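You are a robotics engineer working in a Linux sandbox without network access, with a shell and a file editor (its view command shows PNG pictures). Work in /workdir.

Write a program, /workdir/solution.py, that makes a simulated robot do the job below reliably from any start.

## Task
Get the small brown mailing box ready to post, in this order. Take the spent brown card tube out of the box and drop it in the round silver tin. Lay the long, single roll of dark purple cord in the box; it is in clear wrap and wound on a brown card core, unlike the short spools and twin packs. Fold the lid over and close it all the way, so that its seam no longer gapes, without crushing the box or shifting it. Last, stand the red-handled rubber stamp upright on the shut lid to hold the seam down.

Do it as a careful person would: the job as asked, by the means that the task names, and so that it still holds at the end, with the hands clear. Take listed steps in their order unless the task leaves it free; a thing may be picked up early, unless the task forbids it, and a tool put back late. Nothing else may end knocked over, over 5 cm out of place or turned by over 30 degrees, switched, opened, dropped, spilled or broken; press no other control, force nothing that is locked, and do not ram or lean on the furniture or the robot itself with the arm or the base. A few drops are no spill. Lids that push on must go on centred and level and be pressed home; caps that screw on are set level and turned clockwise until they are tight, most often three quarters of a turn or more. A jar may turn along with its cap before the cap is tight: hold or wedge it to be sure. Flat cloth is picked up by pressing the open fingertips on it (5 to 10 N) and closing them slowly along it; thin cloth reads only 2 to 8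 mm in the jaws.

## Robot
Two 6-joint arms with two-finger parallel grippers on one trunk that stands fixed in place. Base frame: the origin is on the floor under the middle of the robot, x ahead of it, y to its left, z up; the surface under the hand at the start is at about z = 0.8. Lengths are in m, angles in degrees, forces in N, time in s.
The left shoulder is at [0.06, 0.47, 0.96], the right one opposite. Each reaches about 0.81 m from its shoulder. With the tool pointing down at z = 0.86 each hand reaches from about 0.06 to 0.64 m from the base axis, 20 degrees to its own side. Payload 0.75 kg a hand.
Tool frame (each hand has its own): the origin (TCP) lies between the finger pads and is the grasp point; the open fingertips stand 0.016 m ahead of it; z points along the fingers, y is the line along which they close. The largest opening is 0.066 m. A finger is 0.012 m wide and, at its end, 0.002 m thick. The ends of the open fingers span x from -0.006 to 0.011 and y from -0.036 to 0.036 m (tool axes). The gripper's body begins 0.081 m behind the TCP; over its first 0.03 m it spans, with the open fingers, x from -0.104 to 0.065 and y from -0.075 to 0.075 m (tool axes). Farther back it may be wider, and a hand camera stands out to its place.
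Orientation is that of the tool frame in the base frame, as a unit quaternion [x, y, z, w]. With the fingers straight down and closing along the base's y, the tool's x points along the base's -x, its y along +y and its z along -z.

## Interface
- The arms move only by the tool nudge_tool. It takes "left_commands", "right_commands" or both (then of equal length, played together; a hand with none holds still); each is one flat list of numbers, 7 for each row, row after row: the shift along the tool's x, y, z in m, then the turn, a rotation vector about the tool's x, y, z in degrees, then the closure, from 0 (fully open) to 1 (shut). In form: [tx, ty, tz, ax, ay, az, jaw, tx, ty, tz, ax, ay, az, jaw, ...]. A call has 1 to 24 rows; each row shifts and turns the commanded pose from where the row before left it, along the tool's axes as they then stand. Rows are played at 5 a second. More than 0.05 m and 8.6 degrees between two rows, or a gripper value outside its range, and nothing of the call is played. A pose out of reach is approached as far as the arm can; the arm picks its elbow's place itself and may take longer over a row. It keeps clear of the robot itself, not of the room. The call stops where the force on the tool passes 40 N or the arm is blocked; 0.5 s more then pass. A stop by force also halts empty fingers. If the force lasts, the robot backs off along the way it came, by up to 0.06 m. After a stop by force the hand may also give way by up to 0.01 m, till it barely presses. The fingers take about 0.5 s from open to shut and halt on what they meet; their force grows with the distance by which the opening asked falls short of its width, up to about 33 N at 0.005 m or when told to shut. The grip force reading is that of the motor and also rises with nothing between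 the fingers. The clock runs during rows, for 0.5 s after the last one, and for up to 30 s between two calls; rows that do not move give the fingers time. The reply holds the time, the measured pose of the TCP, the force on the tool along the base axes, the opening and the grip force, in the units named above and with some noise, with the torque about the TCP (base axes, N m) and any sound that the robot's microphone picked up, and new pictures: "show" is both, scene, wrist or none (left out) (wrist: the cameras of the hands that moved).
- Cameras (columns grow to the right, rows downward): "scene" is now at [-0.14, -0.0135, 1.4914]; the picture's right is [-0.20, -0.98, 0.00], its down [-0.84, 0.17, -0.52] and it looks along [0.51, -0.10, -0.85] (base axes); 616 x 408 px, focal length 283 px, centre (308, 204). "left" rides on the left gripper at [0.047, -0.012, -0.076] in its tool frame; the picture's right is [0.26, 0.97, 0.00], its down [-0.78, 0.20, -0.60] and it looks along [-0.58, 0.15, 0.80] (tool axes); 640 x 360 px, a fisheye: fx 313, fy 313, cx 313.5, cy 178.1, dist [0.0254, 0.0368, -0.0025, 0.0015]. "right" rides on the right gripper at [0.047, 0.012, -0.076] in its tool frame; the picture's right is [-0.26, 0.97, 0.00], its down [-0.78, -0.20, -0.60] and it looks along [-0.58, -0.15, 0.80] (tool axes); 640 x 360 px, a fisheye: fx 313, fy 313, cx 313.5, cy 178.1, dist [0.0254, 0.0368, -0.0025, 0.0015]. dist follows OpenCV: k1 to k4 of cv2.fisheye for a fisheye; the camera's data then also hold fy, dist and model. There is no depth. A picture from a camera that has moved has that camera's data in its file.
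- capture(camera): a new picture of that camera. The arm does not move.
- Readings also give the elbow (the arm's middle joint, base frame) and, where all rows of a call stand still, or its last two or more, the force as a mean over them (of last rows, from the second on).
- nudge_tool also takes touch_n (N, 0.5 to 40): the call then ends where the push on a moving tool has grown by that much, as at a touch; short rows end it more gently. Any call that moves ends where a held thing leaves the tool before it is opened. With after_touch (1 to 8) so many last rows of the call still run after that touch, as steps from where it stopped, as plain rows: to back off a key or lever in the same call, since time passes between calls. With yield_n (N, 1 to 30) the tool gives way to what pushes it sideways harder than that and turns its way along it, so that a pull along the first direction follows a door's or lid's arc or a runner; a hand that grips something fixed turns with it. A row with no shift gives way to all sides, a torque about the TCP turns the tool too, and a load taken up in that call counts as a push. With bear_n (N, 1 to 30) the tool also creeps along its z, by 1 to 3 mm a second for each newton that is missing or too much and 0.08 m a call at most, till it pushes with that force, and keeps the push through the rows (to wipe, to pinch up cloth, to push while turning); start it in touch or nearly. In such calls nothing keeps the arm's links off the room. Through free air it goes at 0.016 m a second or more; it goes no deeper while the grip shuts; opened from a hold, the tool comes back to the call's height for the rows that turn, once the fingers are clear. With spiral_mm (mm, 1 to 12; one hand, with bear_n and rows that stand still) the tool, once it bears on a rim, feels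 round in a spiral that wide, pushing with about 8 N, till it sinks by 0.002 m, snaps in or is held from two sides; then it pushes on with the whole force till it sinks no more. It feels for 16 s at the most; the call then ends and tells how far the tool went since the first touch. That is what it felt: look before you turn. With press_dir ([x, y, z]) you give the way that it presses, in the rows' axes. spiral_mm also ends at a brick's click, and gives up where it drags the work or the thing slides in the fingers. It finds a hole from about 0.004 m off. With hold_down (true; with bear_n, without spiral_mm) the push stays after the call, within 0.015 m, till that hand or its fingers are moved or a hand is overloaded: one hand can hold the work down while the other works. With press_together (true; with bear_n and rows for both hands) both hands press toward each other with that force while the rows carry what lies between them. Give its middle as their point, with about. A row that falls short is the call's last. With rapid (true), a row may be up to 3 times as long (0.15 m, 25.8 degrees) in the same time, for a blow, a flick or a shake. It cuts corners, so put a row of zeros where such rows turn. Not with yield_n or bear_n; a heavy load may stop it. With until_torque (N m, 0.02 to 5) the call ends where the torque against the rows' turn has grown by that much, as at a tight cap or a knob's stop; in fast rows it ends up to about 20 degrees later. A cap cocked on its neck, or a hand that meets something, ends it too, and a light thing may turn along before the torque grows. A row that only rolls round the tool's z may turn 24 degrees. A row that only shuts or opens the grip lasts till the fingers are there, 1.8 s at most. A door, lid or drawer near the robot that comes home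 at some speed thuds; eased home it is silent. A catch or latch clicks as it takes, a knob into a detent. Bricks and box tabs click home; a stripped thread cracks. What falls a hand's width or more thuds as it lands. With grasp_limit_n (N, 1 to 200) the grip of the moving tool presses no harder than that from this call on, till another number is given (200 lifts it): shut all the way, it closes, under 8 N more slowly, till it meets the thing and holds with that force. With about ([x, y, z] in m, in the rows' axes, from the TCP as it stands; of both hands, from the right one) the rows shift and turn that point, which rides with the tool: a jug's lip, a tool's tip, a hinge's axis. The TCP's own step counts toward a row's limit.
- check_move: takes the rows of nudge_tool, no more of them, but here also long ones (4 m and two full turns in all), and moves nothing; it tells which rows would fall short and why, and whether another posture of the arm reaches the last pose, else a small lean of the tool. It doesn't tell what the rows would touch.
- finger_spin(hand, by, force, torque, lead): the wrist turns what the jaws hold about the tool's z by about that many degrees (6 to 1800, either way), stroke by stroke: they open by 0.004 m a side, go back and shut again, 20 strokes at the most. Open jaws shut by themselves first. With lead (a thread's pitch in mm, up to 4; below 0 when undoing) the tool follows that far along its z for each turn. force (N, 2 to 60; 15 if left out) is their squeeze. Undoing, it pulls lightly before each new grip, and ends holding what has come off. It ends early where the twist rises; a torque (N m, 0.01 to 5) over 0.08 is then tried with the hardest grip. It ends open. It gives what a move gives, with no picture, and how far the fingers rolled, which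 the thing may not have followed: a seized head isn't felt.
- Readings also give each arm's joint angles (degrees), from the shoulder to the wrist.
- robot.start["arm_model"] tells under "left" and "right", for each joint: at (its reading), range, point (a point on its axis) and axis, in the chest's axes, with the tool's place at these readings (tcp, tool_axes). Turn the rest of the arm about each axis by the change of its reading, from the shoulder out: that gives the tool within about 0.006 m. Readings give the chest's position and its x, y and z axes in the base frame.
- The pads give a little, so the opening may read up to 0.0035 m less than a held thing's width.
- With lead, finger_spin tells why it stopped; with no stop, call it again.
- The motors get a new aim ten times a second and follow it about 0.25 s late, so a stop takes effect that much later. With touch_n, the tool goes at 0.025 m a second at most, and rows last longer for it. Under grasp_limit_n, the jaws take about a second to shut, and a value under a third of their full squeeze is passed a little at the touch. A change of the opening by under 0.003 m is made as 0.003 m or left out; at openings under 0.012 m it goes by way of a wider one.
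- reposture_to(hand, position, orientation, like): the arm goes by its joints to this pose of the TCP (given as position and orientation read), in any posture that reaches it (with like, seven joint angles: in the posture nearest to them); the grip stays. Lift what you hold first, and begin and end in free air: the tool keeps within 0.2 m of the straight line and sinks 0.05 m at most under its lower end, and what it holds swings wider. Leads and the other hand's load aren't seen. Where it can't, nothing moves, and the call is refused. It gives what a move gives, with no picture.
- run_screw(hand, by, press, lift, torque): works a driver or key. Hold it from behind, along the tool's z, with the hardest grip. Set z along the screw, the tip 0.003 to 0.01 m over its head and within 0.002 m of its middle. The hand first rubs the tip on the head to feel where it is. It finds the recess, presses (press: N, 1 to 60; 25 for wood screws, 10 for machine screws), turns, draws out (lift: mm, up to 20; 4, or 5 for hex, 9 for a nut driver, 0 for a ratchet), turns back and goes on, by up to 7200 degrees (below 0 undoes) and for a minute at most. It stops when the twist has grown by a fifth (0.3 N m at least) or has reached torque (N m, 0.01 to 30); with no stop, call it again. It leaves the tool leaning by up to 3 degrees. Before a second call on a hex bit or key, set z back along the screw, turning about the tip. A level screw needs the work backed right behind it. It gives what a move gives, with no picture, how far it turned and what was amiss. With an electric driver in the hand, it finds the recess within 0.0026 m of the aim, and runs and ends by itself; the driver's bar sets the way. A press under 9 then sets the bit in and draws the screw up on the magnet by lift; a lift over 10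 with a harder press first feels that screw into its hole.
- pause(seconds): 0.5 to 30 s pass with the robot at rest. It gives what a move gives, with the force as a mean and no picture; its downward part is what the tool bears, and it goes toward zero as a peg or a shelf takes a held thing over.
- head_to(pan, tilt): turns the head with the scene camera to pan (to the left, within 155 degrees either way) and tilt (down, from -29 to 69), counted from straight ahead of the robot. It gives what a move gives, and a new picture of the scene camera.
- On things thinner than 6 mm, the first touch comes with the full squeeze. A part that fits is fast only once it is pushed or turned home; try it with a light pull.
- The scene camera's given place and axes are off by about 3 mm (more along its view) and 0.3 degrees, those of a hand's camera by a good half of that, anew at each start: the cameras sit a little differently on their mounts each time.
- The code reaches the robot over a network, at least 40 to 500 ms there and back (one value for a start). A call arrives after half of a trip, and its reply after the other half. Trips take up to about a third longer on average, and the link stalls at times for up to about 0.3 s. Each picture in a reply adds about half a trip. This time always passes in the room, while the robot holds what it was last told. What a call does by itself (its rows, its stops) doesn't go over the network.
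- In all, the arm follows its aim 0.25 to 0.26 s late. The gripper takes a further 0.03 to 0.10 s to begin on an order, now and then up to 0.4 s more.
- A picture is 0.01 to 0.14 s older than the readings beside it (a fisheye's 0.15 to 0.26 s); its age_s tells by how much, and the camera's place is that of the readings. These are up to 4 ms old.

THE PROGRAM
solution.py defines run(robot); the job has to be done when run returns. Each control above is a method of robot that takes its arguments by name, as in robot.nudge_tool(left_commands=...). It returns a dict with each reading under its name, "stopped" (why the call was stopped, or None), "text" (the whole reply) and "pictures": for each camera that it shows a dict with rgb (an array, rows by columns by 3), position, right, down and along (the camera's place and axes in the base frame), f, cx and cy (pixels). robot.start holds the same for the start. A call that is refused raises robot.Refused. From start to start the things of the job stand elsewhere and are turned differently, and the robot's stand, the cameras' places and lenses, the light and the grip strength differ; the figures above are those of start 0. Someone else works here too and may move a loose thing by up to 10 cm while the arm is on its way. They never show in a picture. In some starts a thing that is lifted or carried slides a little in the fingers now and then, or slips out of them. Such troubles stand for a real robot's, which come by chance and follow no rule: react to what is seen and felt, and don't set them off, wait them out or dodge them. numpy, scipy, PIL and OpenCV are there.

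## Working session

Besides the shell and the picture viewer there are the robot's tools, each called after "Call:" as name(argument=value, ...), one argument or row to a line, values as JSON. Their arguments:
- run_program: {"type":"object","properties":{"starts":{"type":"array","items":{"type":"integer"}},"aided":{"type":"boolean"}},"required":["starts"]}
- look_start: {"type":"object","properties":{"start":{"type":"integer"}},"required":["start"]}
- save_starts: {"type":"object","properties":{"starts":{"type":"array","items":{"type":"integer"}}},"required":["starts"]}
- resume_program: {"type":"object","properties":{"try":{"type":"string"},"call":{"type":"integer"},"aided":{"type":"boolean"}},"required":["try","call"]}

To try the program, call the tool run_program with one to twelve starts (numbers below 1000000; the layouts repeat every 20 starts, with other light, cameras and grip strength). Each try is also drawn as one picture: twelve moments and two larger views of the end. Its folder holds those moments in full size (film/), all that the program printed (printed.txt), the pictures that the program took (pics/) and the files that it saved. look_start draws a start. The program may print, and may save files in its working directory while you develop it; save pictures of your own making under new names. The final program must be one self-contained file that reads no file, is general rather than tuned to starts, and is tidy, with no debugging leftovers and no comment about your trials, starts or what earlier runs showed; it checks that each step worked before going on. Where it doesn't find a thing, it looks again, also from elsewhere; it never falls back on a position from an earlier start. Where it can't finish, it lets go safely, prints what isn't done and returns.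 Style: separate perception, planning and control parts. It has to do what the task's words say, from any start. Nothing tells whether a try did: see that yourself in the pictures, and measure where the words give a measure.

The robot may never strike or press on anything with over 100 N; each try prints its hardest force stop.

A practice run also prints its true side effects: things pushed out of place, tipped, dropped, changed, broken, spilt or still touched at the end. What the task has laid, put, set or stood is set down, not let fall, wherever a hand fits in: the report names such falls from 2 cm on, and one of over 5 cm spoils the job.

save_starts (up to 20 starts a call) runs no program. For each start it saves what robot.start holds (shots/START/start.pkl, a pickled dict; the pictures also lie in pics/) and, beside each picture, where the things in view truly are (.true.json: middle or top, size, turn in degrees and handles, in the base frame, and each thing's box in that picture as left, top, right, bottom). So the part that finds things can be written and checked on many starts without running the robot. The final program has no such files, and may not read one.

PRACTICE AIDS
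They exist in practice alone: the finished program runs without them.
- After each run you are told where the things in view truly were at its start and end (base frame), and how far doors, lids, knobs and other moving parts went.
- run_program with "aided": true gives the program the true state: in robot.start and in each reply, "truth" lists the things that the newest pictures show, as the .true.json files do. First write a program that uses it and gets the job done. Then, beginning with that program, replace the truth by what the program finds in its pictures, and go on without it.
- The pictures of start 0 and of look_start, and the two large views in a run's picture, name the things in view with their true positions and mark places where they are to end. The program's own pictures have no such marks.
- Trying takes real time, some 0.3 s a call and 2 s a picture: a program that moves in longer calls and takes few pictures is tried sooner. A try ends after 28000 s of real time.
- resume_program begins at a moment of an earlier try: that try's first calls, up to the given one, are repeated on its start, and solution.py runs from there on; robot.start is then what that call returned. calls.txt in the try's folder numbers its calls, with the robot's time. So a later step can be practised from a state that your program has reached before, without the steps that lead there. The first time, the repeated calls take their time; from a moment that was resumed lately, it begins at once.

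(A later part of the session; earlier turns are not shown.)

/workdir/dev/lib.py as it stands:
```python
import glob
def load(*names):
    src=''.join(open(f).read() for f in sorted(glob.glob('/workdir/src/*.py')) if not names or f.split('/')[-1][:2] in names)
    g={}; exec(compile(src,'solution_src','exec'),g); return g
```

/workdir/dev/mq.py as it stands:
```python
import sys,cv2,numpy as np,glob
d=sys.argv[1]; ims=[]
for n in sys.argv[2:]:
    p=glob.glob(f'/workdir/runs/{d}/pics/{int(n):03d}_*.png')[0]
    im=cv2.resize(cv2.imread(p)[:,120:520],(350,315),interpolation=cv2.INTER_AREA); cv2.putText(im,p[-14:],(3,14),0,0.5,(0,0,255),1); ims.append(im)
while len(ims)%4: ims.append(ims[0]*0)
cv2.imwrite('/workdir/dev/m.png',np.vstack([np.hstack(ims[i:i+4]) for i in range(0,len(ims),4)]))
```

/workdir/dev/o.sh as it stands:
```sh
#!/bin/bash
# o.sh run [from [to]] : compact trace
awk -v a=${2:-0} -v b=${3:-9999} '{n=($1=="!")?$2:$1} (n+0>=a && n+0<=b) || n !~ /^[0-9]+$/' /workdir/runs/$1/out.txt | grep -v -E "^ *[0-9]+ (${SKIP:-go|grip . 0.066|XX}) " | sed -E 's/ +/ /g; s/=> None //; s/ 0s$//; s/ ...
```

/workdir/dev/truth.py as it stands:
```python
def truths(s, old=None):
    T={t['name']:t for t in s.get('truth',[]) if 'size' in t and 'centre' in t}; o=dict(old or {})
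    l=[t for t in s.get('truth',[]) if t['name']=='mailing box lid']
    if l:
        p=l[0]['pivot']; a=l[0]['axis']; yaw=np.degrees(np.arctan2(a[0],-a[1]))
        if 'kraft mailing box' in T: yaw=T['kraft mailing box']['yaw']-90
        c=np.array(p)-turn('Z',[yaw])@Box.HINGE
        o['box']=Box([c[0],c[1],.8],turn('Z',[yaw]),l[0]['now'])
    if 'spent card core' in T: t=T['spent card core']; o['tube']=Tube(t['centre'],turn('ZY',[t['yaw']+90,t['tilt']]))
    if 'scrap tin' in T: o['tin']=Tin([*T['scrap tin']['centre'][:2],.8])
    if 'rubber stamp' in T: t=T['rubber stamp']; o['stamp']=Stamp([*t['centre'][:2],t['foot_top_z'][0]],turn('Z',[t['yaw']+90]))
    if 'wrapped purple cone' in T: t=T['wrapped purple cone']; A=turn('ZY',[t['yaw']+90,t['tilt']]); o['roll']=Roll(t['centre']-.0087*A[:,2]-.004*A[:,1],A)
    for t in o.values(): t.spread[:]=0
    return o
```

```bash
cd /workdir; SKIP='go|settle|travel|rise|find|read_label|find_in_hand' bash dev/o.sh 065_start194 8 40; echo; SKIP='go|settle|travel|rise|find|find_in_hand' bash dev/o.sh 065_start216 8 30; echo;  SKIP='go|settle|travel|rise|find|read_label|find_in_hand' bash dev/o.sh 065_start205 8 62 | grep -E "feel|grip L 0 |AIM|align"; ls runs/065_start194/pics/*left.png runs/065_start205/pics/*left.png | xargs -n1 basename | tr '\n' ' '
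```

```text
 8 grip L .066 at [.4081 .1675 .9158] w.066 F[-16 13 -3] s[-.2 .1 -.2 .2 .1 0]
 9 plan_move => T(12.9 L ([.426 .176 .824] <0,10,-8>) -> ([.384 .013 .829] <-88,10,-8>) Box) 2s
 9 grip L .066 at [.4081 .1676 .9155] w.066 F[-16 14 -3] s[-.2 .1 -.2 .2 .1 0]
 11 align => S(.91 Roll^[.428 .1714 .8149] z[-1 -0 0]) d[-2 -3 3] e[.7 -1.9 2 -2.8 -1.1 -.6]
 15 bear_down L .022 3 at [.4293 .1741 .8281] w.066 F[-9 7 6] s[0 0 0 0 0 0]
 15 feel_floor L .800 => True at [.4293 .1741 .8226] w.066 F[-9 7 6] s[0 0 0 0 0 0]
 16 grip L 0 28.000 at [.4302 .1736 .8227] w.046 F[-3 2 5] s[0 0 0 0 0 0]
 17 pick L Roll ([.426 .176 .824] <0,10,-8>) 0 => True
 18 AIM .0080 True .0456 .0456
 20 bear_down L .045 3 at [.4375 .1744 .8254] w.046 F[3 -3 8] s[0 0 0 0 0 0]
 21 grip L .053 at [.4373 .1745 .8251] w.052 F[2 -3 7] s[0 0 0 0 0 0]
 22 set_down L
 24 grip L .066 at [.4179 .1667 .9188] w.066 F[-3 2 -2] s[-.2 -.1 0 0 -.1 -.2]
 25 plan_move => T(12.9 L ([.433 .165 .824] <1,10,-8>) -> ([.384 .013 .829] <-88,10,-8>) Box) 2s
 25 grip L .066 at [.4179 .1667 .9189] w.066 F[-4 3 -2] s[-.2 -.1 0 0 -.1 -.2]
 27 align => S(.96 Roll^[.4348 .1602 .8149] z[-1 -.01 0]) d[-1 -3 1] e[.7 -1.7 2 -2.8 -1.6 -.5]
 30 bear_down L .022 3 at [.4373 .161 .8269] w.066 F[-6 4 6] s[0 0 0 0 0 0]
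 30 feel_floor L .800 => True at [.4373 .161 .8226] w.066 F[-6 4 6] s[0 0 0 0 0 0]
 31 grip L 0 28.000 at [.4376 .1614 .8225] w.030 F[-3 2 4] s[0 0 0 0 0 0]
 33 pick L Roll ([.433 .165 .824] <1,10,-8>) 0 => True
 34 AIM .0080 True .0304 .0293
 36 bear_down L .049 3 at [.4409 .1657 .8237] w.029 F[1 -1 8] s[0 0 0 0 0 0]
 37 grip L .050 at [.44 .1609 .8252] w.050 F[1 -5 6] s[0 0 0 0 0 0]
 38 set_down L
 40 grip L .066 at [.4196 .1565 .9184] w.066 F[-4 2 0] s[.1 -.1 .1 -.3 -0 -.1]
Not done: drop the card tube in the tin; lay the roll of cord in the box; close the lid; stand the stamp on the lid.

 8 read_label Roll?[.4281 .1691 .8148] z[1 .02 -0] => Roll^[.4281 .1691 .8148] z[-1 -.02 0]
 8 plan_move => T(14.2 L ([.426 .172 .82] <1,18,0>) -> ([.386 .008 .828] <-87,18,-8>) Box) 2s
 8 grip L .066 at [.4131 .1624 .9153] w.066 F[-7 5 -0] s[-.3 .1 .1 .4 -.1 -.3]
 10 align => S(.87 Roll^[.4283 .1691 .8148] z[-1 -.01 0]) d[-1 -1 3] e[-.6 -.3 -.1 .7 1.2 .8]
 13 bear_down L .022 3 at [.4285 .1699 .8222] w.065 F[-10 9 7] s[0 0 0 0 0 0]
 13 feel_floor L .800 => True at [.4285 .1699 .8185] w.065 F[-10 9 7] s[0 0 0 0 0 0]
 14 grip L 0 28.000 at [.4284 .1693 .8181] w.044 F[-6 4 4] s[0 0 0 0 0 0]
 15 pick L Roll ([.426 .172 .82] <1,18,0>) 0 => True
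 16 AIM .0000 True .0438 .0438
 18 bear_down L .044 3 at [.4329 .1677 .8191] w.044 F[1 -0 11] s[0 0 0 0 0 0]
 19 grip L .051 at [.4331 .1681 .819] w.050 F[1 -1 10] s[0 0 0 0 0 0]
 20 set_down L
 22 grip L .066 at [.4147 .1598 .9158] w.066 F[-14 11 -2] s[.1 -0 -.2 .4 .3 .2]
 23 read_label Roll^[.4307 .1666 .8148] z[1 .06 -0] => Roll^[.4307 .1666 .8148] z[-1 -.06 0]
 23 plan_move => T(14.3 L ([.429 .17 .82] <3,18,0>) -> ([.386 .008 .828] <-87,18,-8>) Box) 2s
 23 grip L .066 at [.4148 .1598 .9159] w.066 F[-14 10 -3] s[.1 -0 -.2 .4 .3 .2]
 25 align => S(.91 Roll^[.4307 .1667 .8148] z[-1 -.05 0]) d[-1 -2 2] e[-.6 -.3 -.1 .6 1 .8]
 28 bear_down L .023 3 at [.4319 .167 .8215] w.065 F[-6 6 8] s[0 0 0 0 0 0]
 28 feel_floor L .800 => True at [.4319 .167 .8186] w.065 F[-6 6 8] s[0 0 0 0 0 0]
 29 grip L 0 28.000 at [.4321 .1658 .8183] w.042 F[-4 1 7] s[0 0 0 0 0 0]
 30 pick L Roll ([.429 .17 .82] <3,18,0>) 0 => True
Not done: drop the card tube in the tin; lay the roll of cord in the box; close the lid; stand the stamp on the lid.

 10 align => S(.85 Roll^[.4319 .2613 .8148] z[-1 -.03 0]) d[-1 1 4] e[-.6 -.1 -.5 -.3 .5 -2.1]
 13 feel_floor L .800 => True at [.4319 .2643 .8217] w.066 F[4 -2 8] s[0 0 0 0 0 0]
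 14 grip L 0 28.000 at [.4313 .2641 .821] w.045 F[1 0 6] s[0 0 0 0 0 0]
 16 AIM .0080 True .0450 .0450
 25 align => S(.92 Roll^[.4328 .2611 .8148] z[-1 -.01 0]) d[-2 0 5] e[-.7 -.2 -.5 -.1 .6 -1.6]
 28 feel_floor L .800 => True at [.4334 .2646 .8215] w.066 F[-3 2 8] s[0 0 0 0 0 0]
 29 grip L 0 28.000 at [.4327 .2644 .8204] w.045 F[5 -1 6] s[0 0 0 0 0 0]
 31 AIM .0080 True .0450 .0450
 40 align => S(.78 Roll^[.4338 .2542 .8149] z[-1 -.03 0]) d[-0 1 3] e[-.6 0 -.5 -.2 .2 -2]
 43 feel_floor L .800 => True at [.4341 .2583 .8216] w.066 F[4 -0 9] s[0 0 0 0 0 0]
 44 grip L 0 28.000 at [.4335 .2582 .822] w.042 F[1 1 9] s[0 0 0 0 0 0]
 47 AIM .0080 True .0422 .0319
 56 align => S(.82 Roll^[.4378 .2403 .8149] z[-.99 -.13 0]) d[1 1 5] e[-.5 -.2 -.6 0 .2 -1.8]
 59 feel_floor L .800 => True at [.4377 .2445 .8216] w.066 F[3 1 6] s[0 0 0 0 0 0]
 60 grip L 0 28.000 at [.4367 .2442 .8216] w.041 F[6 -3 6] s[0 0 0 0 0 0]
 62 AIM .0080 True .0406 .0406
000_left.png 008_left.png 012_left.png 015_left.png 033_left.png 036_left.png 054_left.png 057_left.png 074_left.png 077_left.png 092_left.png 095_left.png 111_left.png 114_left.png 116_left.png 119_left.png 000_left.png 007_left.png 011_left.png 014_left.png 030_left.png 034_left.png 050_left.png 054_left.png 071_left.png 074_left.png 089_left.png 092_left.png 107_left.png 110_left.png 
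```

```bash
cd /workdir/dev; python3 mq.py 065_start194 12 15 33 36 54 57 74 77; cp m.png m2.png; python3 mq.py 065_start205 11 14 30 34 50 54 71 74; python3 - <<'E'
import cv2,numpy as np
cv2.imwrite('m.png',np.vstack([cv2.imread('m2.png'),cv2.imread('m.png')]))
E
```

```text
(no output)
```

View /workdir/dev/m.png

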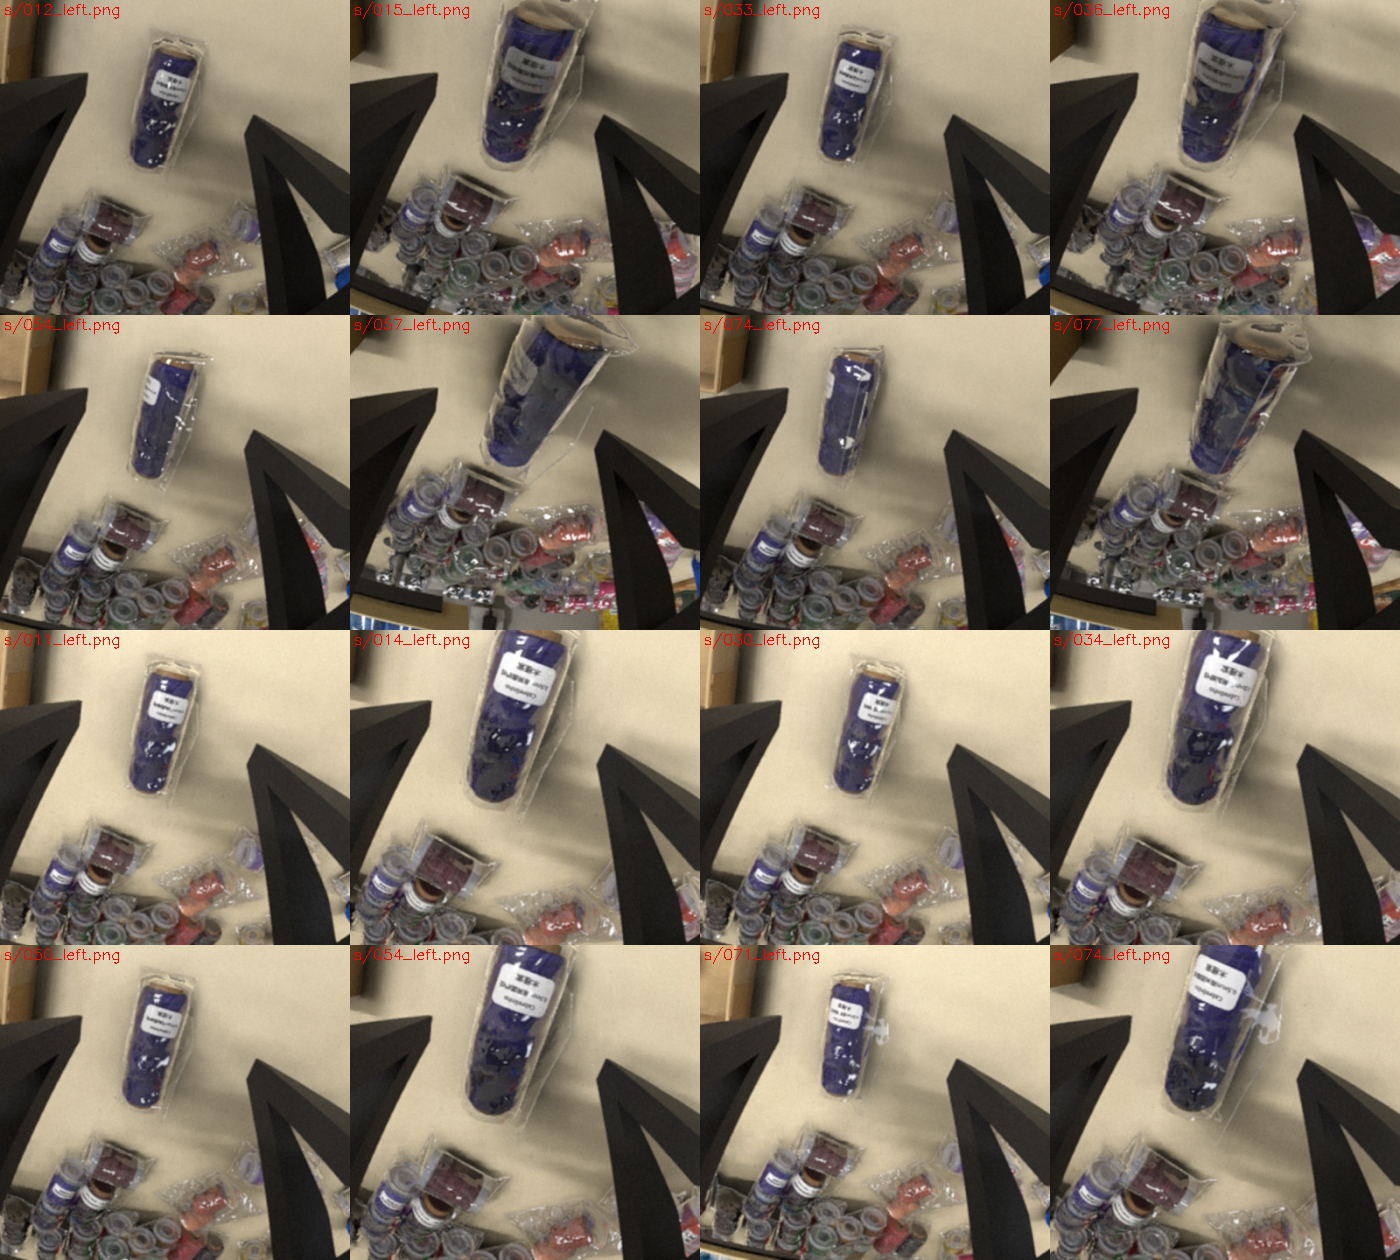

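```bash
cd /workdir/dev; cat v.py | head -50; sed -n 1,30p refind.py
```

```text
import sys,pickle,time; sys.path.insert(0,'/workdir/dev')
from lib import load; globals().update(load()); exec(open('/workdir/dev/truth.py').read())
np.set_printoptions(suppress=True,linewidth=200)
def reading(s,h): return np.array(s[h+'_position']),Rotation.from_quat(s[h+'_orientation']).as_matrix()
def hview(log,s,h,offsets=np.zeros(6)):
    v=HandView(s['pictures'][h],Kinematics(log[0],h),reading(s,h),np.array(offsets,float),s[h+'_width']); v.rgb=s['pictures'][h]['rgb']; return v
def draw(v,things,z=1.5,pts=(),text=''):
    im=cv2.resize(v.rgb[...,::-1],None,fx=z,fy=z,interpolation=cv2.INTER_CUBIC)
    dot=lambda q,c,r=3: cv2.circle(im,tuple(np.round(((q.clip(-999,9999)+.5)*z-.5)*4).astype(int)),r,c,-1,cv2.LINE_AA,2)
    for t in things:
        o=Outline(v,t,2 if v.fisheye is None else 4); sh=v.sees(o.pixels)
        for q,s_ in zip(o.pixels,sh): dot(q,(0,255,0) if s_ else (0,0,255))
    for p in pts: dot(v.project(np.array(p)),(0,255,255),10)
    cv2.putText(im,text,(4,16),0,.55,(0,255,255),2)
    return im
def sheet(ims,c,f='/workdir/dev/m.png'):
    ims=list(ims); h=max(i.shape[0] for i in ims); w=max(i.shape[1] for i in ims)
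    ims=[cv2.copyMakeBorder(i,0,h-i.shape[0],0,w-i.shape[1],0) for i in ims]
    while len(ims)%c: ims.append(ims[0]*0)
    cv2.imwrite(f,np.vstack([np.hstack(ims[i:i+c]) for i in range(0,len(ims),c)]))
def getlog(r): return pickle.load(open(f'/workdir/runs/{r}/log.pkl','rb'))
def calib(v,things,reach=36):
    best=None
    for roll in range(-8,9,4):
        v.error=np.r_[0.,0,0,0,0,roll]; v.spread=np.array([1.5,1.5,2,2,2,2.])
        sc=slide_onto(v,things[0],reach,priors_of(v,things[:1]))
        if best is None or sc>best[0]: best=(sc,v.error.copy())
    v.error=best[1]; pr=priors_of(v,things); pr[:6]=0; v.spread=np.array([1.5,1.5,2,2,2,4.])
    refine(v,things[:1],pr[:13],(10,8,5)); return refine(v,things,pr)
def sview(s):
    v=View(s['pictures']['scene']); v.rgb=s['pictures']['scene']['rgb']; return v
def alltruth(log,upto=None):
    T={}
    for s in log[::-1]: T=truths(s,T)
    if upto is not None:
        for s in log[:upto+1]: T=truths(s,T)
    return T
SCENES=[('006_start0',3),('006_start1',3),('006_start2',3),('006_start5',3),('011_start3',4),('011_start8',4),('011_start17',4)]
KIND=dict(box=Box,tin=Tin,roll=Roll,stamp=Stamp,tube=Tube)
def benchof(T): return Bench({KIND[k]:t for k,t in T.items()})
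def cal(log,c,h):
    v=hview(log,log[c],h); v.spread=np.array([1.5,1.5,2,2,2,4.]); return align(v,benchof(alltruth(log,c)),Box,.03,(-8,-4,0,4,8)).error
def seen(log,i,k=0,z=1.5,extra=()):
    s=log[i]; nm,r,(kind,st,ax),e=s['seen'][k]; t=globals()[kind](); t.state,t.axes=st,ax
    h=[c for c in s['pictures']][0]
    v=sview(s) if h=='scene' else hview(log,s,h)
    if nm=='find_in_hand': rgb=v.rgb; v=v.from_tool(); v.rgb=rgb
    else: v.error=e
    return draw(v,[t,*extra],z,text='%d %s %.2f'%(i,nm,r))
def ang(x): return '<%d,%d,%d>'%tuple(np.round(Rotation.from_matrix(x@np.diag([-1.,1,-1])).as_euler('ZYX',degrees=True)*[1,-1,1]))
from v import *
# replay of the finds of the 018 runs on hand views, against the truth
from hist import N
for r in sys.argv[1:]:
    log=getlog(r); B=Bench(); T={}; out=[]; prev=None
    for i,s in enumerate(log):
        for t in s.get('truth',[]):
            if t['name'] in N and 'centre' in t: T[N[t['name']]]=t
        for k,(nm,rating,th,e) in enumerate(s.get('seen',[])):
            if not th or nm=='find_in_hand': continue
            K=globals()[th[0]]; t=K(); t.state,t.axes=th[1].copy(),th[2]; h=list(s['pictures'])[0] if s['pictures'] else None
            if K in (Box,Tin) and rating>.5:
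                if K is Box and nm=='find' and Box in B: t=t.opened(B[Box].angle)
                if nm=='find' or K is Box: B[K]=t
            if nm=='find' and K in (Tube,Roll) and h in('left','right') and k==1:
                tr=T[K.__name__.lower()]; key=(K,tuple(np.round(tr['centre'],2)))
                if key==prev or tr['centre'][:2] in ([.39,0],[.39,.1],[.39,.05]): continue
                prev=key
                v=hview(log,s,h,e); v.spread=FINE/3; t0=time.time(); g=find(v,B,K,np.array(tr['centre'])+[.02,0,0],.13)
                off=np.array(T['box']['centre'])-B[Box].middle()
                print(r,i,K.__name__,'was %.2f now %.2f'%(rating,g.rating),'err',((g.thing.middle()+off-tr['centre'])*1e3).round(),'dip %.0f true %.0f'%(np.degrees(np.arcsin(abs(g.thing.pose()[1][2,2]))),abs(90-tr['tilt'])),'%.0fs'%(time.time()-t0))
```

```bash
cd /workdir; md5sum dev/final_v2.py.txt; cat src_055/*.py | md5sum; diff -r src src_055; wc -l dev/final_v2.py.txt; ls runs | tail -15
```

```text
43f8579ca61f93aada842134bded1ced  dev/final_v2.py.txt
43f8579ca61f93aada842134bded1ced  -
diff -r src/10_things.py src_055/10_things.py
160,163d159
<     def insecurity(self, tools):
<         """What it costs that it may turn in fingers that come to it with each of these axes."""
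<         return 0.0
< 
213d208
<     DROOP = 8.0           # of the fin, when the roll lies flat
219c214
<         return self.flat * self.FIN / 4
---
>         return self.flat * self.FIN / 6      # one finger is to meet the fin first, and to raise it off the bench
223,226d217
< 
<     def insecurity(self, tools):
<         """The fin droops, and slides off its finger unless the fingers close along its slope."""
<         return self.flat * 24 * abs(tools[:, :, 2] @ self.pose()[1][:, 1] + np.sin(np.radians(self.DROOP)))
diff -r src/40_plan.py src_055/40_plan.py
210c210
<     costs = (oddness + thing.insecurity(tools) + (250 * abs(along) + 550 * abs(beside) + 250 * short).ravel()
---
>     costs = (oddness + (250 * abs(along) + 550 * abs(beside) + 250 * short).ravel()
1764 dev/final_v2.py.txt
059_start275
060_start275
061_start198
061_start216
061_start232
061_start275
062_start275
063_start275
064_start275
065_start194
065_start198
065_start205
065_start216
065_start232
065_start275
```

```bash
cd /workdir; cat src_055/00_head.py src_055/10_things.py
```

```text
"""Pack a mailing box: card tube into the tin, cord roll into the box, lid shut, stamp on top.

Perception fits the outlines of the things' shapes to the pictures, which also gives the error
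of each hand's pose readings. Planning picks poses and routes that are in reach and clear of the
things. Control plays them on the soft arms. The job ties these together and checks every step.
Lengths are in metres and angles in degrees; a pose is a pair (position, rotation matrix).
"""
import copy
import functools
import itertools
from collections import namedtuple

import cv2
import numpy as np
from scipy.optimize import least_squares
from scipy.spatial.transform import Rotation

# ======================================================================== geometry

TABLE = 0.8
WORK_AREA = np.array([[0.17, -0.55], [0.58, 0.55]])
STOCK_LINE = 0.515    # beyond this x, the bench is heaped with other spools and packs
UP = np.array([0.0, 0.0, 1.0])


def rotation(vector):
    return cv2.Rodrigues(np.radians(vector, dtype=float))[0]


def turn(axes, angles):
    """Turns about the named axes, each as the turns before it have left it."""
    return functools.reduce(np.matmul, [rotation([angle * (axis == name) for name in "XYZ"])
                                        for axis, angle in zip(axes, angles)])


def rotation_vector(matrix):
    return Rotation.from_matrix(matrix).as_rotvec(degrees=True)


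def unit(vectors):
    return vectors / (np.linalg.norm(vectors, axis=-1, keepdims=True) + 1e-12)


def bearing(vector):
    return np.degrees(np.arctan2(vector[1], vector[0]))


def swing(start, end):
    """The least rotation that takes one direction to another, or an array of such."""
    angle = np.arccos((start * end).sum(-1, keepdims=True).clip(-1, 1))
    return Rotation.from_rotvec(unit(np.cross(start, end)) * angle).as_matrix()


def degrees_between(axes, other):
    return np.linalg.norm(rotation_vector(axes.T @ other))


def attitude(yaw, lean=0.0, side=0.0):
    """Tool axes with the fingers down, then tipped ahead by lean and to the left by side."""
    return turn("ZYX", [yaw, -lean, side]) @ np.diag([-1.0, 1.0, -1.0])


def moved(pose, shift):
    return pose[0] + shift, pose[1]


def placed(pose, points):
    return pose[0] + np.asarray(points) @ pose[1].T


def inverse(pose):
    return -pose[0] @ pose[1], pose[1].T


def chained(outer, inner):
    """The pose of what has the inner pose in the frame of the outer one."""
    return placed(outer, inner[0]), outer[1] @ inner[1]


def between(start, end, step, degrees):
    """Poses on the straight way to end, at most step and degrees apart; start is left out."""
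    shift, twist = end[0] - start[0], rotation_vector(start[1].T @ end[1])
    count = int(max(1, np.ceil(np.linalg.norm(shift) / step), np.ceil(np.linalg.norm(twist) / degrees)))
    return [(start[0] + shift * k / count, start[1] @ rotation(twist * k / count)) for k in range(1, count + 1)]


def thinned(poses, step, degrees):
    """As few of the closely spaced poses as keeps them at most step and degrees apart; the first is left out."""
    kept = poses[:1]
    for pose, following in zip(poses[1:], poses[2:]):
        if len(between(kept[-1], following, step, degrees)) > 1:
            kept.append(pose)
    return kept[1:] + poses[-1:]


def cuboid(xs, ys, zs):
    return np.array(list(itertools.product(xs, ys, zs)), float)


def edge_points(corners, count):
    """Points on the lines between all pairs of corners."""
    return np.concatenate([np.linspace(a, b, count) for a, b in itertools.combinations(corners, 2)])


def grid(reach, step):
    """Offsets on a square grid, up to reach from its middle."""
    line = np.arange(-(reach // step), reach // step + 1) * step
    points = np.stack(np.meshgrid(line, line), -1).reshape(-1, 2)
    return points[np.linalg.norm(points, axis=1) <= reach + step / 2]


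def lathe(profile, count=32):
    """Points of a body of revolution about z, from (radius, height) pairs."""
    angles = np.linspace(0, 2 * np.pi, count, endpoint=False)
    return np.array([[r * np.cos(a), r * np.sin(a), z] for r, z in profile for a in angles])


# ======================================================================== the things

# A tone is a weighted sum of the logarithms of red, green and blue. It is higher inside a part
# than around it, by about 1 across a clear edge, whatever the exposure and the colour cast.
KRAFT = np.array([0.9, 0.0, -1.0]) / 0.3
DEEP_BROWN = np.array([0.75, 0.0, -1.0]) / 0.3
RED = np.array([1.0, -1.0, 0.0]) / 0.7
DARK = np.array([-1.0, -1.0, -1.0]) / 2.0
DARK_PURPLE = np.array([-0.72, -0.72, 0.65]) / 0.45
BLUE = np.array([0.0, -1.0, 1.0]) / 0.33
MAGENTA = np.array([1.0, -2.0, 1.0]) / 0.33
STEEL = np.array([-1.0, 0.0, 0.85]) / 0.25
SHADE = np.array([-1.0, -1.0, -1.0]) / 0.7

# A convex part: its corner points, its tone, and the thing's other parts that hide its outline.
# A flat one shows only from the side that it faces.
Part = namedtuple("Part", "points tone hidden_by faces", defaults=((), None))
# A cuboid between two opposite corners, which are given in the frame of its pose.
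Block = namedtuple("Block", "pose low high")


def block_corners(block):
    return placed(block.pose, cuboid(*zip(block.low, block.high)))


def ledge(front, right, low, high):
    """A block on the bench that reaches from that x and y on, between two heights over its top."""
    return Block((TABLE * UP, np.eye(3)), (front, right, low), (1, 1, high))


def lying(height, yaws, spin=0.0, dip=0.0):
    """Stances with the thing's z level or dipping, one for each yaw."""
    return [(height, turn("ZYZ", [yaw, 90 + dip, spin])) for yaw in yaws]


class Thing:
    """A known shape. Its state is its position and a rotation vector that is added to its axes;
    spread tells how far off each of these numbers may be."""

    NAME, PARTS = "", ()
    STANCES = ()          # the ways in which it can rest: the height of its origin, and its axes
    PERCHES = ()          # and those in which it needs a wall to rest on or against
    SPREAD = (0.01, 0.01, 0.0005, 0.5, 0.5, 15)     # of its state, once it is roughly found
    STEP = 0.004          # the spacing of the places at which it is looked for
    HUES = ()             # tones that its first part must show against what lies around it
    GRAIN = 0.0           # finer detail than this only disturbs the fit of its outline

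    def __init__(self, position=np.zeros(3), axes=np.eye(3)):
        self.state, self.axes = np.r_[position, 0.0, 0.0, 0.0], axes
        self.spread = np.zeros(6)

    def at(self, position, axes):
        """A copy in another pose."""
        other = copy.deepcopy(self)
        other.state[:6], other.axes = np.r_[position, 0.0, 0.0, 0.0], axes
        return other

    def pose(self, state=None):
        state = self.state if state is None else state
        return state[:3].copy(), rotation(state[3:6]) @ self.axes

    def corners(self, state=None):
        pose = self.pose(state)
        return [placed(pose, part.points) for part in self.PARTS]

    def middle(self):
        corners = np.concatenate(self.corners())
        return (corners.min(0) + corners.max(0)) / 2

    def blocks(self):
        """Blocks that hold all of the thing's matter."""
        return [Block(self.pose(), part.points.min(0), part.points.max(0)) for part in self.PARTS
                if part.faces is None]


class Box(Thing):
    """Its x runs from the hinge to the seam; the lid's angle is a seventh number of its state."""

    NAME, STEP, SPREAD = "mailing box", 0.008, Thing.SPREAD + (10,)
    DEPTH, WIDTH, HEIGHT, FLOOR, WALL = 0.104, 0.14, 0.042, 0.004, 0.003
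    HINGE = np.array([-DEPTH / 2, 0.0, HEIGHT + 0.001])
    PARTS = (Part(cuboid((-DEPTH / 2, DEPTH / 2), (-WIDTH / 2, WIDTH / 2), (0, HEIGHT)), KRAFT, (1, 2)),
             Part(cuboid((0, 0.1075), (-WIDTH / 2, WIDTH / 2), (-0.001, 0.001)), KRAFT, (0, 2)),
             Part(cuboid((0.1055, 0.1075), (-0.059, 0.059), (-0.02, 0)), KRAFT, (0, 1)))
    STANCES = [(0.0, turn("Z", [yaw])) for yaw in range(-84, 85, 12)]

    def __init__(self, position=np.zeros(3), axes=np.eye(3), angle=110.0):
        super().__init__(position, axes)
        self.state, self.spread = np.r_[self.state, angle], np.zeros(7)

    @property
    def angle(self):
        return self.state[6]

    def opened(self, angle):
        return Box(*self.pose(), angle)

    def lid(self, state=None):
        """The lid's frame: at the hinge, x along the lid and z out of its top."""
        state = self.state if state is None else state
        return chained(self.pose(state), (self.HINGE, rotation([0, -state[6], 0])))

    def corners(self, state=None):
        frames = self.pose(state), self.lid(state), self.lid(state)
        return [placed(frame, part.points) for frame, part in zip(frames, self.PARTS)]

    def middle(self):
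        return placed(self.pose(), UP * self.HEIGHT / 2)

    def inset(self, points):
        """How far inside the walls the points lie, seen from above."""
        local = abs(placed(inverse(self.pose()), points))
        return np.minimum(self.DEPTH / 2 - local[..., 0], self.WIDTH / 2 - local[..., 1]) - self.WALL

    def blocks(self):
        x, y, z, wall = self.DEPTH / 2, self.WIDTH / 2, self.HEIGHT, self.WALL
        walls = [((-x, -y, 0), (wall - x, y, z)), ((x - wall, -y, 0), (x, y, z)),
                 ((-x, -y, 0), (x, wall - y, z)), ((-x, y - wall, 0), (x, y, z))]
        return ([Block(self.pose(), *ends) for ends in walls]
                + [Block(self.lid(), part.points.min(0), part.points.max(0)) for part in self.PARTS[1:]])


class Tin(Thing):
    NAME, RADIUS, HEIGHT, FLOOR = "tin", 0.036, 0.05, 0.004
    PARTS = (Part(lathe([(RADIUS - 0.001, HEIGHT)]), STEEL),
             Part(lathe([(RADIUS, 0), (RADIUS, HEIGHT)]), SHADE))
    STANCES, SPREAD = [(0.0, np.eye(3))], (0.01, 0.01, 0.0005, 0, 0, 0)

    def inset(self, points):
        return self.RADIUS - 0.002 - np.linalg.norm(points[..., :2] - self.state[:2], axis=-1)

    def blocks(self):
        return [Block((self.state[:3], turn("Z", [angle])), (self.RADIUS - 0.002, -0.01, 0),
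                      (self.RADIUS, 0.01, self.HEIGHT)) for angle in range(0, 360, 30)]


class Portable(Thing):
    """A thing that is round about its z where the fingers take it."""

    SPINE, BALL = (), 0.0115          # the middles and the radius of balls that fill it
    OPENINGS = (0.0, 0.0)   # of the fingers as they come to it: in the open, and by a wall
    SQUEEZE = 0.0         # in newtons
    WIDTH = 0.0           # what the opening reads with it in the fingers
    WIDTHS = (0.0, 0.0)   # and the least and the most that it may read
    SLACK = 0.012         # how much the fingers open to let go of it
    SKEW = 4.0            # how far the fingers may have to turn it as they close
    GRIPS = cuboid([0], [0], (0, 0.006, 0.011))     # how far along, beside and short of its handle they may close
    LEAN = -10            # of the hand that looks for it on the bench
    PITCHES = (0, -15, 15, -35, 35)   # turns in the fingers that are tried when it is looked at there
    flat = True           # False while it may lie on edge

    def handle(self):
        """Where to take it, in its own frame."""
        return np.zeros(3)

    def centre(self):
        """The point that then comes to lie midway between the fingers."""
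        return self.handle()

    def balls(self):
        return placed(self.pose(), self.SPINE)

    def stops(self):
        """Stances in which it may be put down on the way: its first one, and its present one turned round."""
        position, axes = self.pose()
        height = position[2] - np.concatenate(self.corners())[:, 2].min()
        return self.STANCES[:1] + [(height, turn("Z", [yaw]) @ axes) for yaw in (0, 70, -70) if abs(axes[2, 2]) < 0.5]


class Tube(Portable):
    NAME, RADIUS, LENGTH = "card tube", 0.0115, 0.042
    PARTS = (Part(lathe([(RADIUS, -LENGTH / 2), (RADIUS, LENGTH / 2)]), DEEP_BROWN),
             Part(lathe([(RADIUS - 0.002, LENGTH / 2)]), SHADE, faces=UP),
             Part(lathe([(RADIUS - 0.002, -LENGTH / 2)]), SHADE, faces=-UP))
    STANCES = [(LENGTH / 2, np.eye(3))] + lying(RADIUS, range(0, 180, 20))
    PERCHES = lying(0.021, range(0, 360, 24), dip=35) + lying(0.0238, range(0, 360, 30), dip=60)
    SPINE = np.outer([-0.0095, 0, 0.0095], UP)
    OPENINGS, SQUEEZE, WIDTH, WIDTHS = (0.048, 0.038), 6.0, 0.023, (0.012, 0.03)

    @property
    def SKEW(self):
        return 4.0 + 21.0 * abs(self.pose()[1][2, 2])

    def handle(self):
        return UP * 0.012 * self.pose()[1][2, 2]


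class Roll(Portable):
    """Its wrap is longer at one end, and has a stiff fin that would keep the lid open if it stood up.

    It is known to lie flat if its label shows on top. Its x is then up, its y points to the fin,
    and its z to the label's end, where the wrap is shorter.
    """

    NAME, RADIUS, LENGTH, GRAIN = "roll of cord", 0.0152, 0.086, 0.0014
    PARTS = (Part(lathe([(0.011, -LENGTH / 2), (RADIUS, -0.037), (RADIUS, 0.037), (0.011, LENGTH / 2)]),
                  DARK_PURPLE),)
    HUES = (BLUE, MAGENTA)
    STANCES = lying(RADIUS, range(0, 180, 12))
    PERCHES = (lying(0.021, range(0, 180, 12)) + lying(RADIUS + Box.HEIGHT - Box.FLOOR / 2, range(0, 180, 12))
               + lying(0.033, range(0, 360, 12), dip=-23) + lying(0.04, range(0, 360, 12), dip=-35)
               + lying(0.043, range(0, 360, 12), dip=-46))
    SPINE = np.outer(np.linspace(-0.038, 0.038, 17), UP)
    WRAP = np.array([0.018, 0.018, 0.054])
    OPENINGS, SQUEEZE, WIDTH, WIDTHS, SLACK = (0.066, 0.054), 28.0, 0.043, (0.02, 0.052), 0.007
    GRIPS = cuboid((0, -0.018, 0.018, -0.03, 0.03), (0, -0.007, 0.007, -0.013, 0.013), (0.005, 0.009))
    PITCHES = ()          # from so close, the glare on the wrap hides its ends
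    FIN, TAIL = np.array([0, 0.013, 0]), np.array([0, 0, -0.011])     # how far the wrap reaches and is shifted
    ON_EDGE = 0.034       # if the fingers close further on it, the fin isn't between them
    LABEL = cuboid([RADIUS], np.arange(-0.003, 0.007, 0.001), np.arange(0.014, 0.029, 0.001))
    flat = False

    def handle(self):
        return self.flat * self.FIN / 6      # one finger is to meet the fin first, and to raise it off the bench

    def centre(self):
        return self.flat * self.FIN / 2

    def blocks(self):
        return [Block(self.pose(), self.flat * self.TAIL - self.WRAP, self.flat * (self.TAIL + self.FIN) + self.WRAP)]


class Stamp(Portable):
    NAME = "stamp"
    PARTS = (Part(lathe([(0.0065, 0.0395), (0.0136, 0.062), (0.0137, 0.065), (0.0101, 0.0764), (0.004, 0.078)]),
                  RED, (1,)),
             Part(lathe([(0.0087, 0.024), (0.0085, 0.03), (0.0065, 0.0395)]), RED, (0,)),
             Part(cuboid((-0.0145, 0.0145), (-0.03, 0.03), (0.002, 0.0235)), DARK, (0, 1)))
    HUES = (RED * 1.5,)
    STANCES = ([(0.0, turn("Z", [yaw])) for yaw in range(0, 180, 15)]
               + lying(0.0145, range(0, 360, 15)) + lying(0.032, range(0, 360, 15), 90, 12))
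    SPINE = np.r_[cuboid([0], (-0.018, 0.018), [0.012]), np.outer(np.arange(0.012, 0.07, 0.009), UP)]
    OPENINGS, SQUEEZE, WIDTH, WIDTHS, SLACK, LEAN = (0.066, 0.05), 20.0, 0.026, (0.008, 0.033), 0.032, 15
    GRIPS = cuboid([0], (0, -0.011, 0.011), (0, 0.006, 0.011))

    def handle(self):
        return UP * 0.063


class Bench(dict):
    """The things, each under its class, as they were last seen."""

    # The top, which a fingertip may come close to, and the raised stock at the back of the bench.
    FIXTURES = [ledge(0, -1, -1, -0.008), ledge(0.57, -0.03, 0.06, 0.155), ledge(0.61, -0.03, 0.06, 0.22),
                ledge(0.67, -1, 0, 0.22)]
    # What a hand that is on its way keeps clear of besides: the top itself and the loose stock on it.
    STOCK = [ledge(0, -1, -1, 0.003), ledge(STOCK_LINE, -1, 0, 0.04)]

    def others(self, *kinds):
        return [thing for kind, thing in self.items() if kind not in kinds]

    def blocks(self, *left_out):
        return self.FIXTURES + [block for thing in self.others(*left_out) for block in thing.blocks()]

    def holder(self, point):
        """The kind of container that the point is in or close to, if any."""
        kind = max((Tin, Box), key=lambda kind: self[kind].inset(point))
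        return kind if self[kind].inset(point) > -0.04 else None

    def admits(self, thing):
        """Whether the thing could rest where it is: borne on both sides of its middle, and in no wall."""
        if not isinstance(thing, Portable):
            return True
        balls, axis = thing.balls(), thing.pose()[1][:, 2]
        gaps, further = (self.wall_gaps(balls + step * axis) - thing.BALL for step in (0, 0.002))
        propped = (gaps < 0.01) & (abs(further - gaps) > 0.0005)      # a wall that runs alongside bears nothing
        borne = propped | (balls[:, 2] - self.floor(balls, type(thing)) - thing.BALL < 0.01)
        reach = (balls - balls.mean(0))[borne, :2] @ axis[:2]
        return gaps.min() > -0.003 and (reach < 0.003).any() and (reach > -0.003).any()

    def opening(self, thing):
        """How wide the fingers are to be open as they come to the thing."""
        return thing.OPENINGS[int(self.wall_gaps(placed(thing.pose(), thing.handle())) < 0.055)]

    def wall_gaps(self, points):
        """How far the points are from the walls of the box and the tin."""
        gaps = np.full(np.shape(points)[:-1], np.inf)
        for container in self.others(Tube, Roll, Stamp):
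            aside, above = abs(container.inset(points) + 0.0015) - 0.0015, points[..., 2] - TABLE - container.HEIGHT
            gaps = np.minimum(gaps, np.hypot(aside.clip(0), above.clip(0)))
        return gaps

    def floor(self, points, kind):
        """The height at which a thing of that kind would come to rest under each point."""
        heights = np.full(np.shape(points)[:-1], TABLE)
        if issubclass(kind, Portable):
            if Box in self:
                top = Box.FLOOR if self[Box].angle > 30 else Box.HEIGHT + 0.002
                heights = np.where(self[Box].inset(points) > 0, TABLE + top, heights)
            if Tin in self:
                heights = np.where(self[Tin].inset(points) > 0, TABLE + Tin.FLOOR, heights)
        return heights
```

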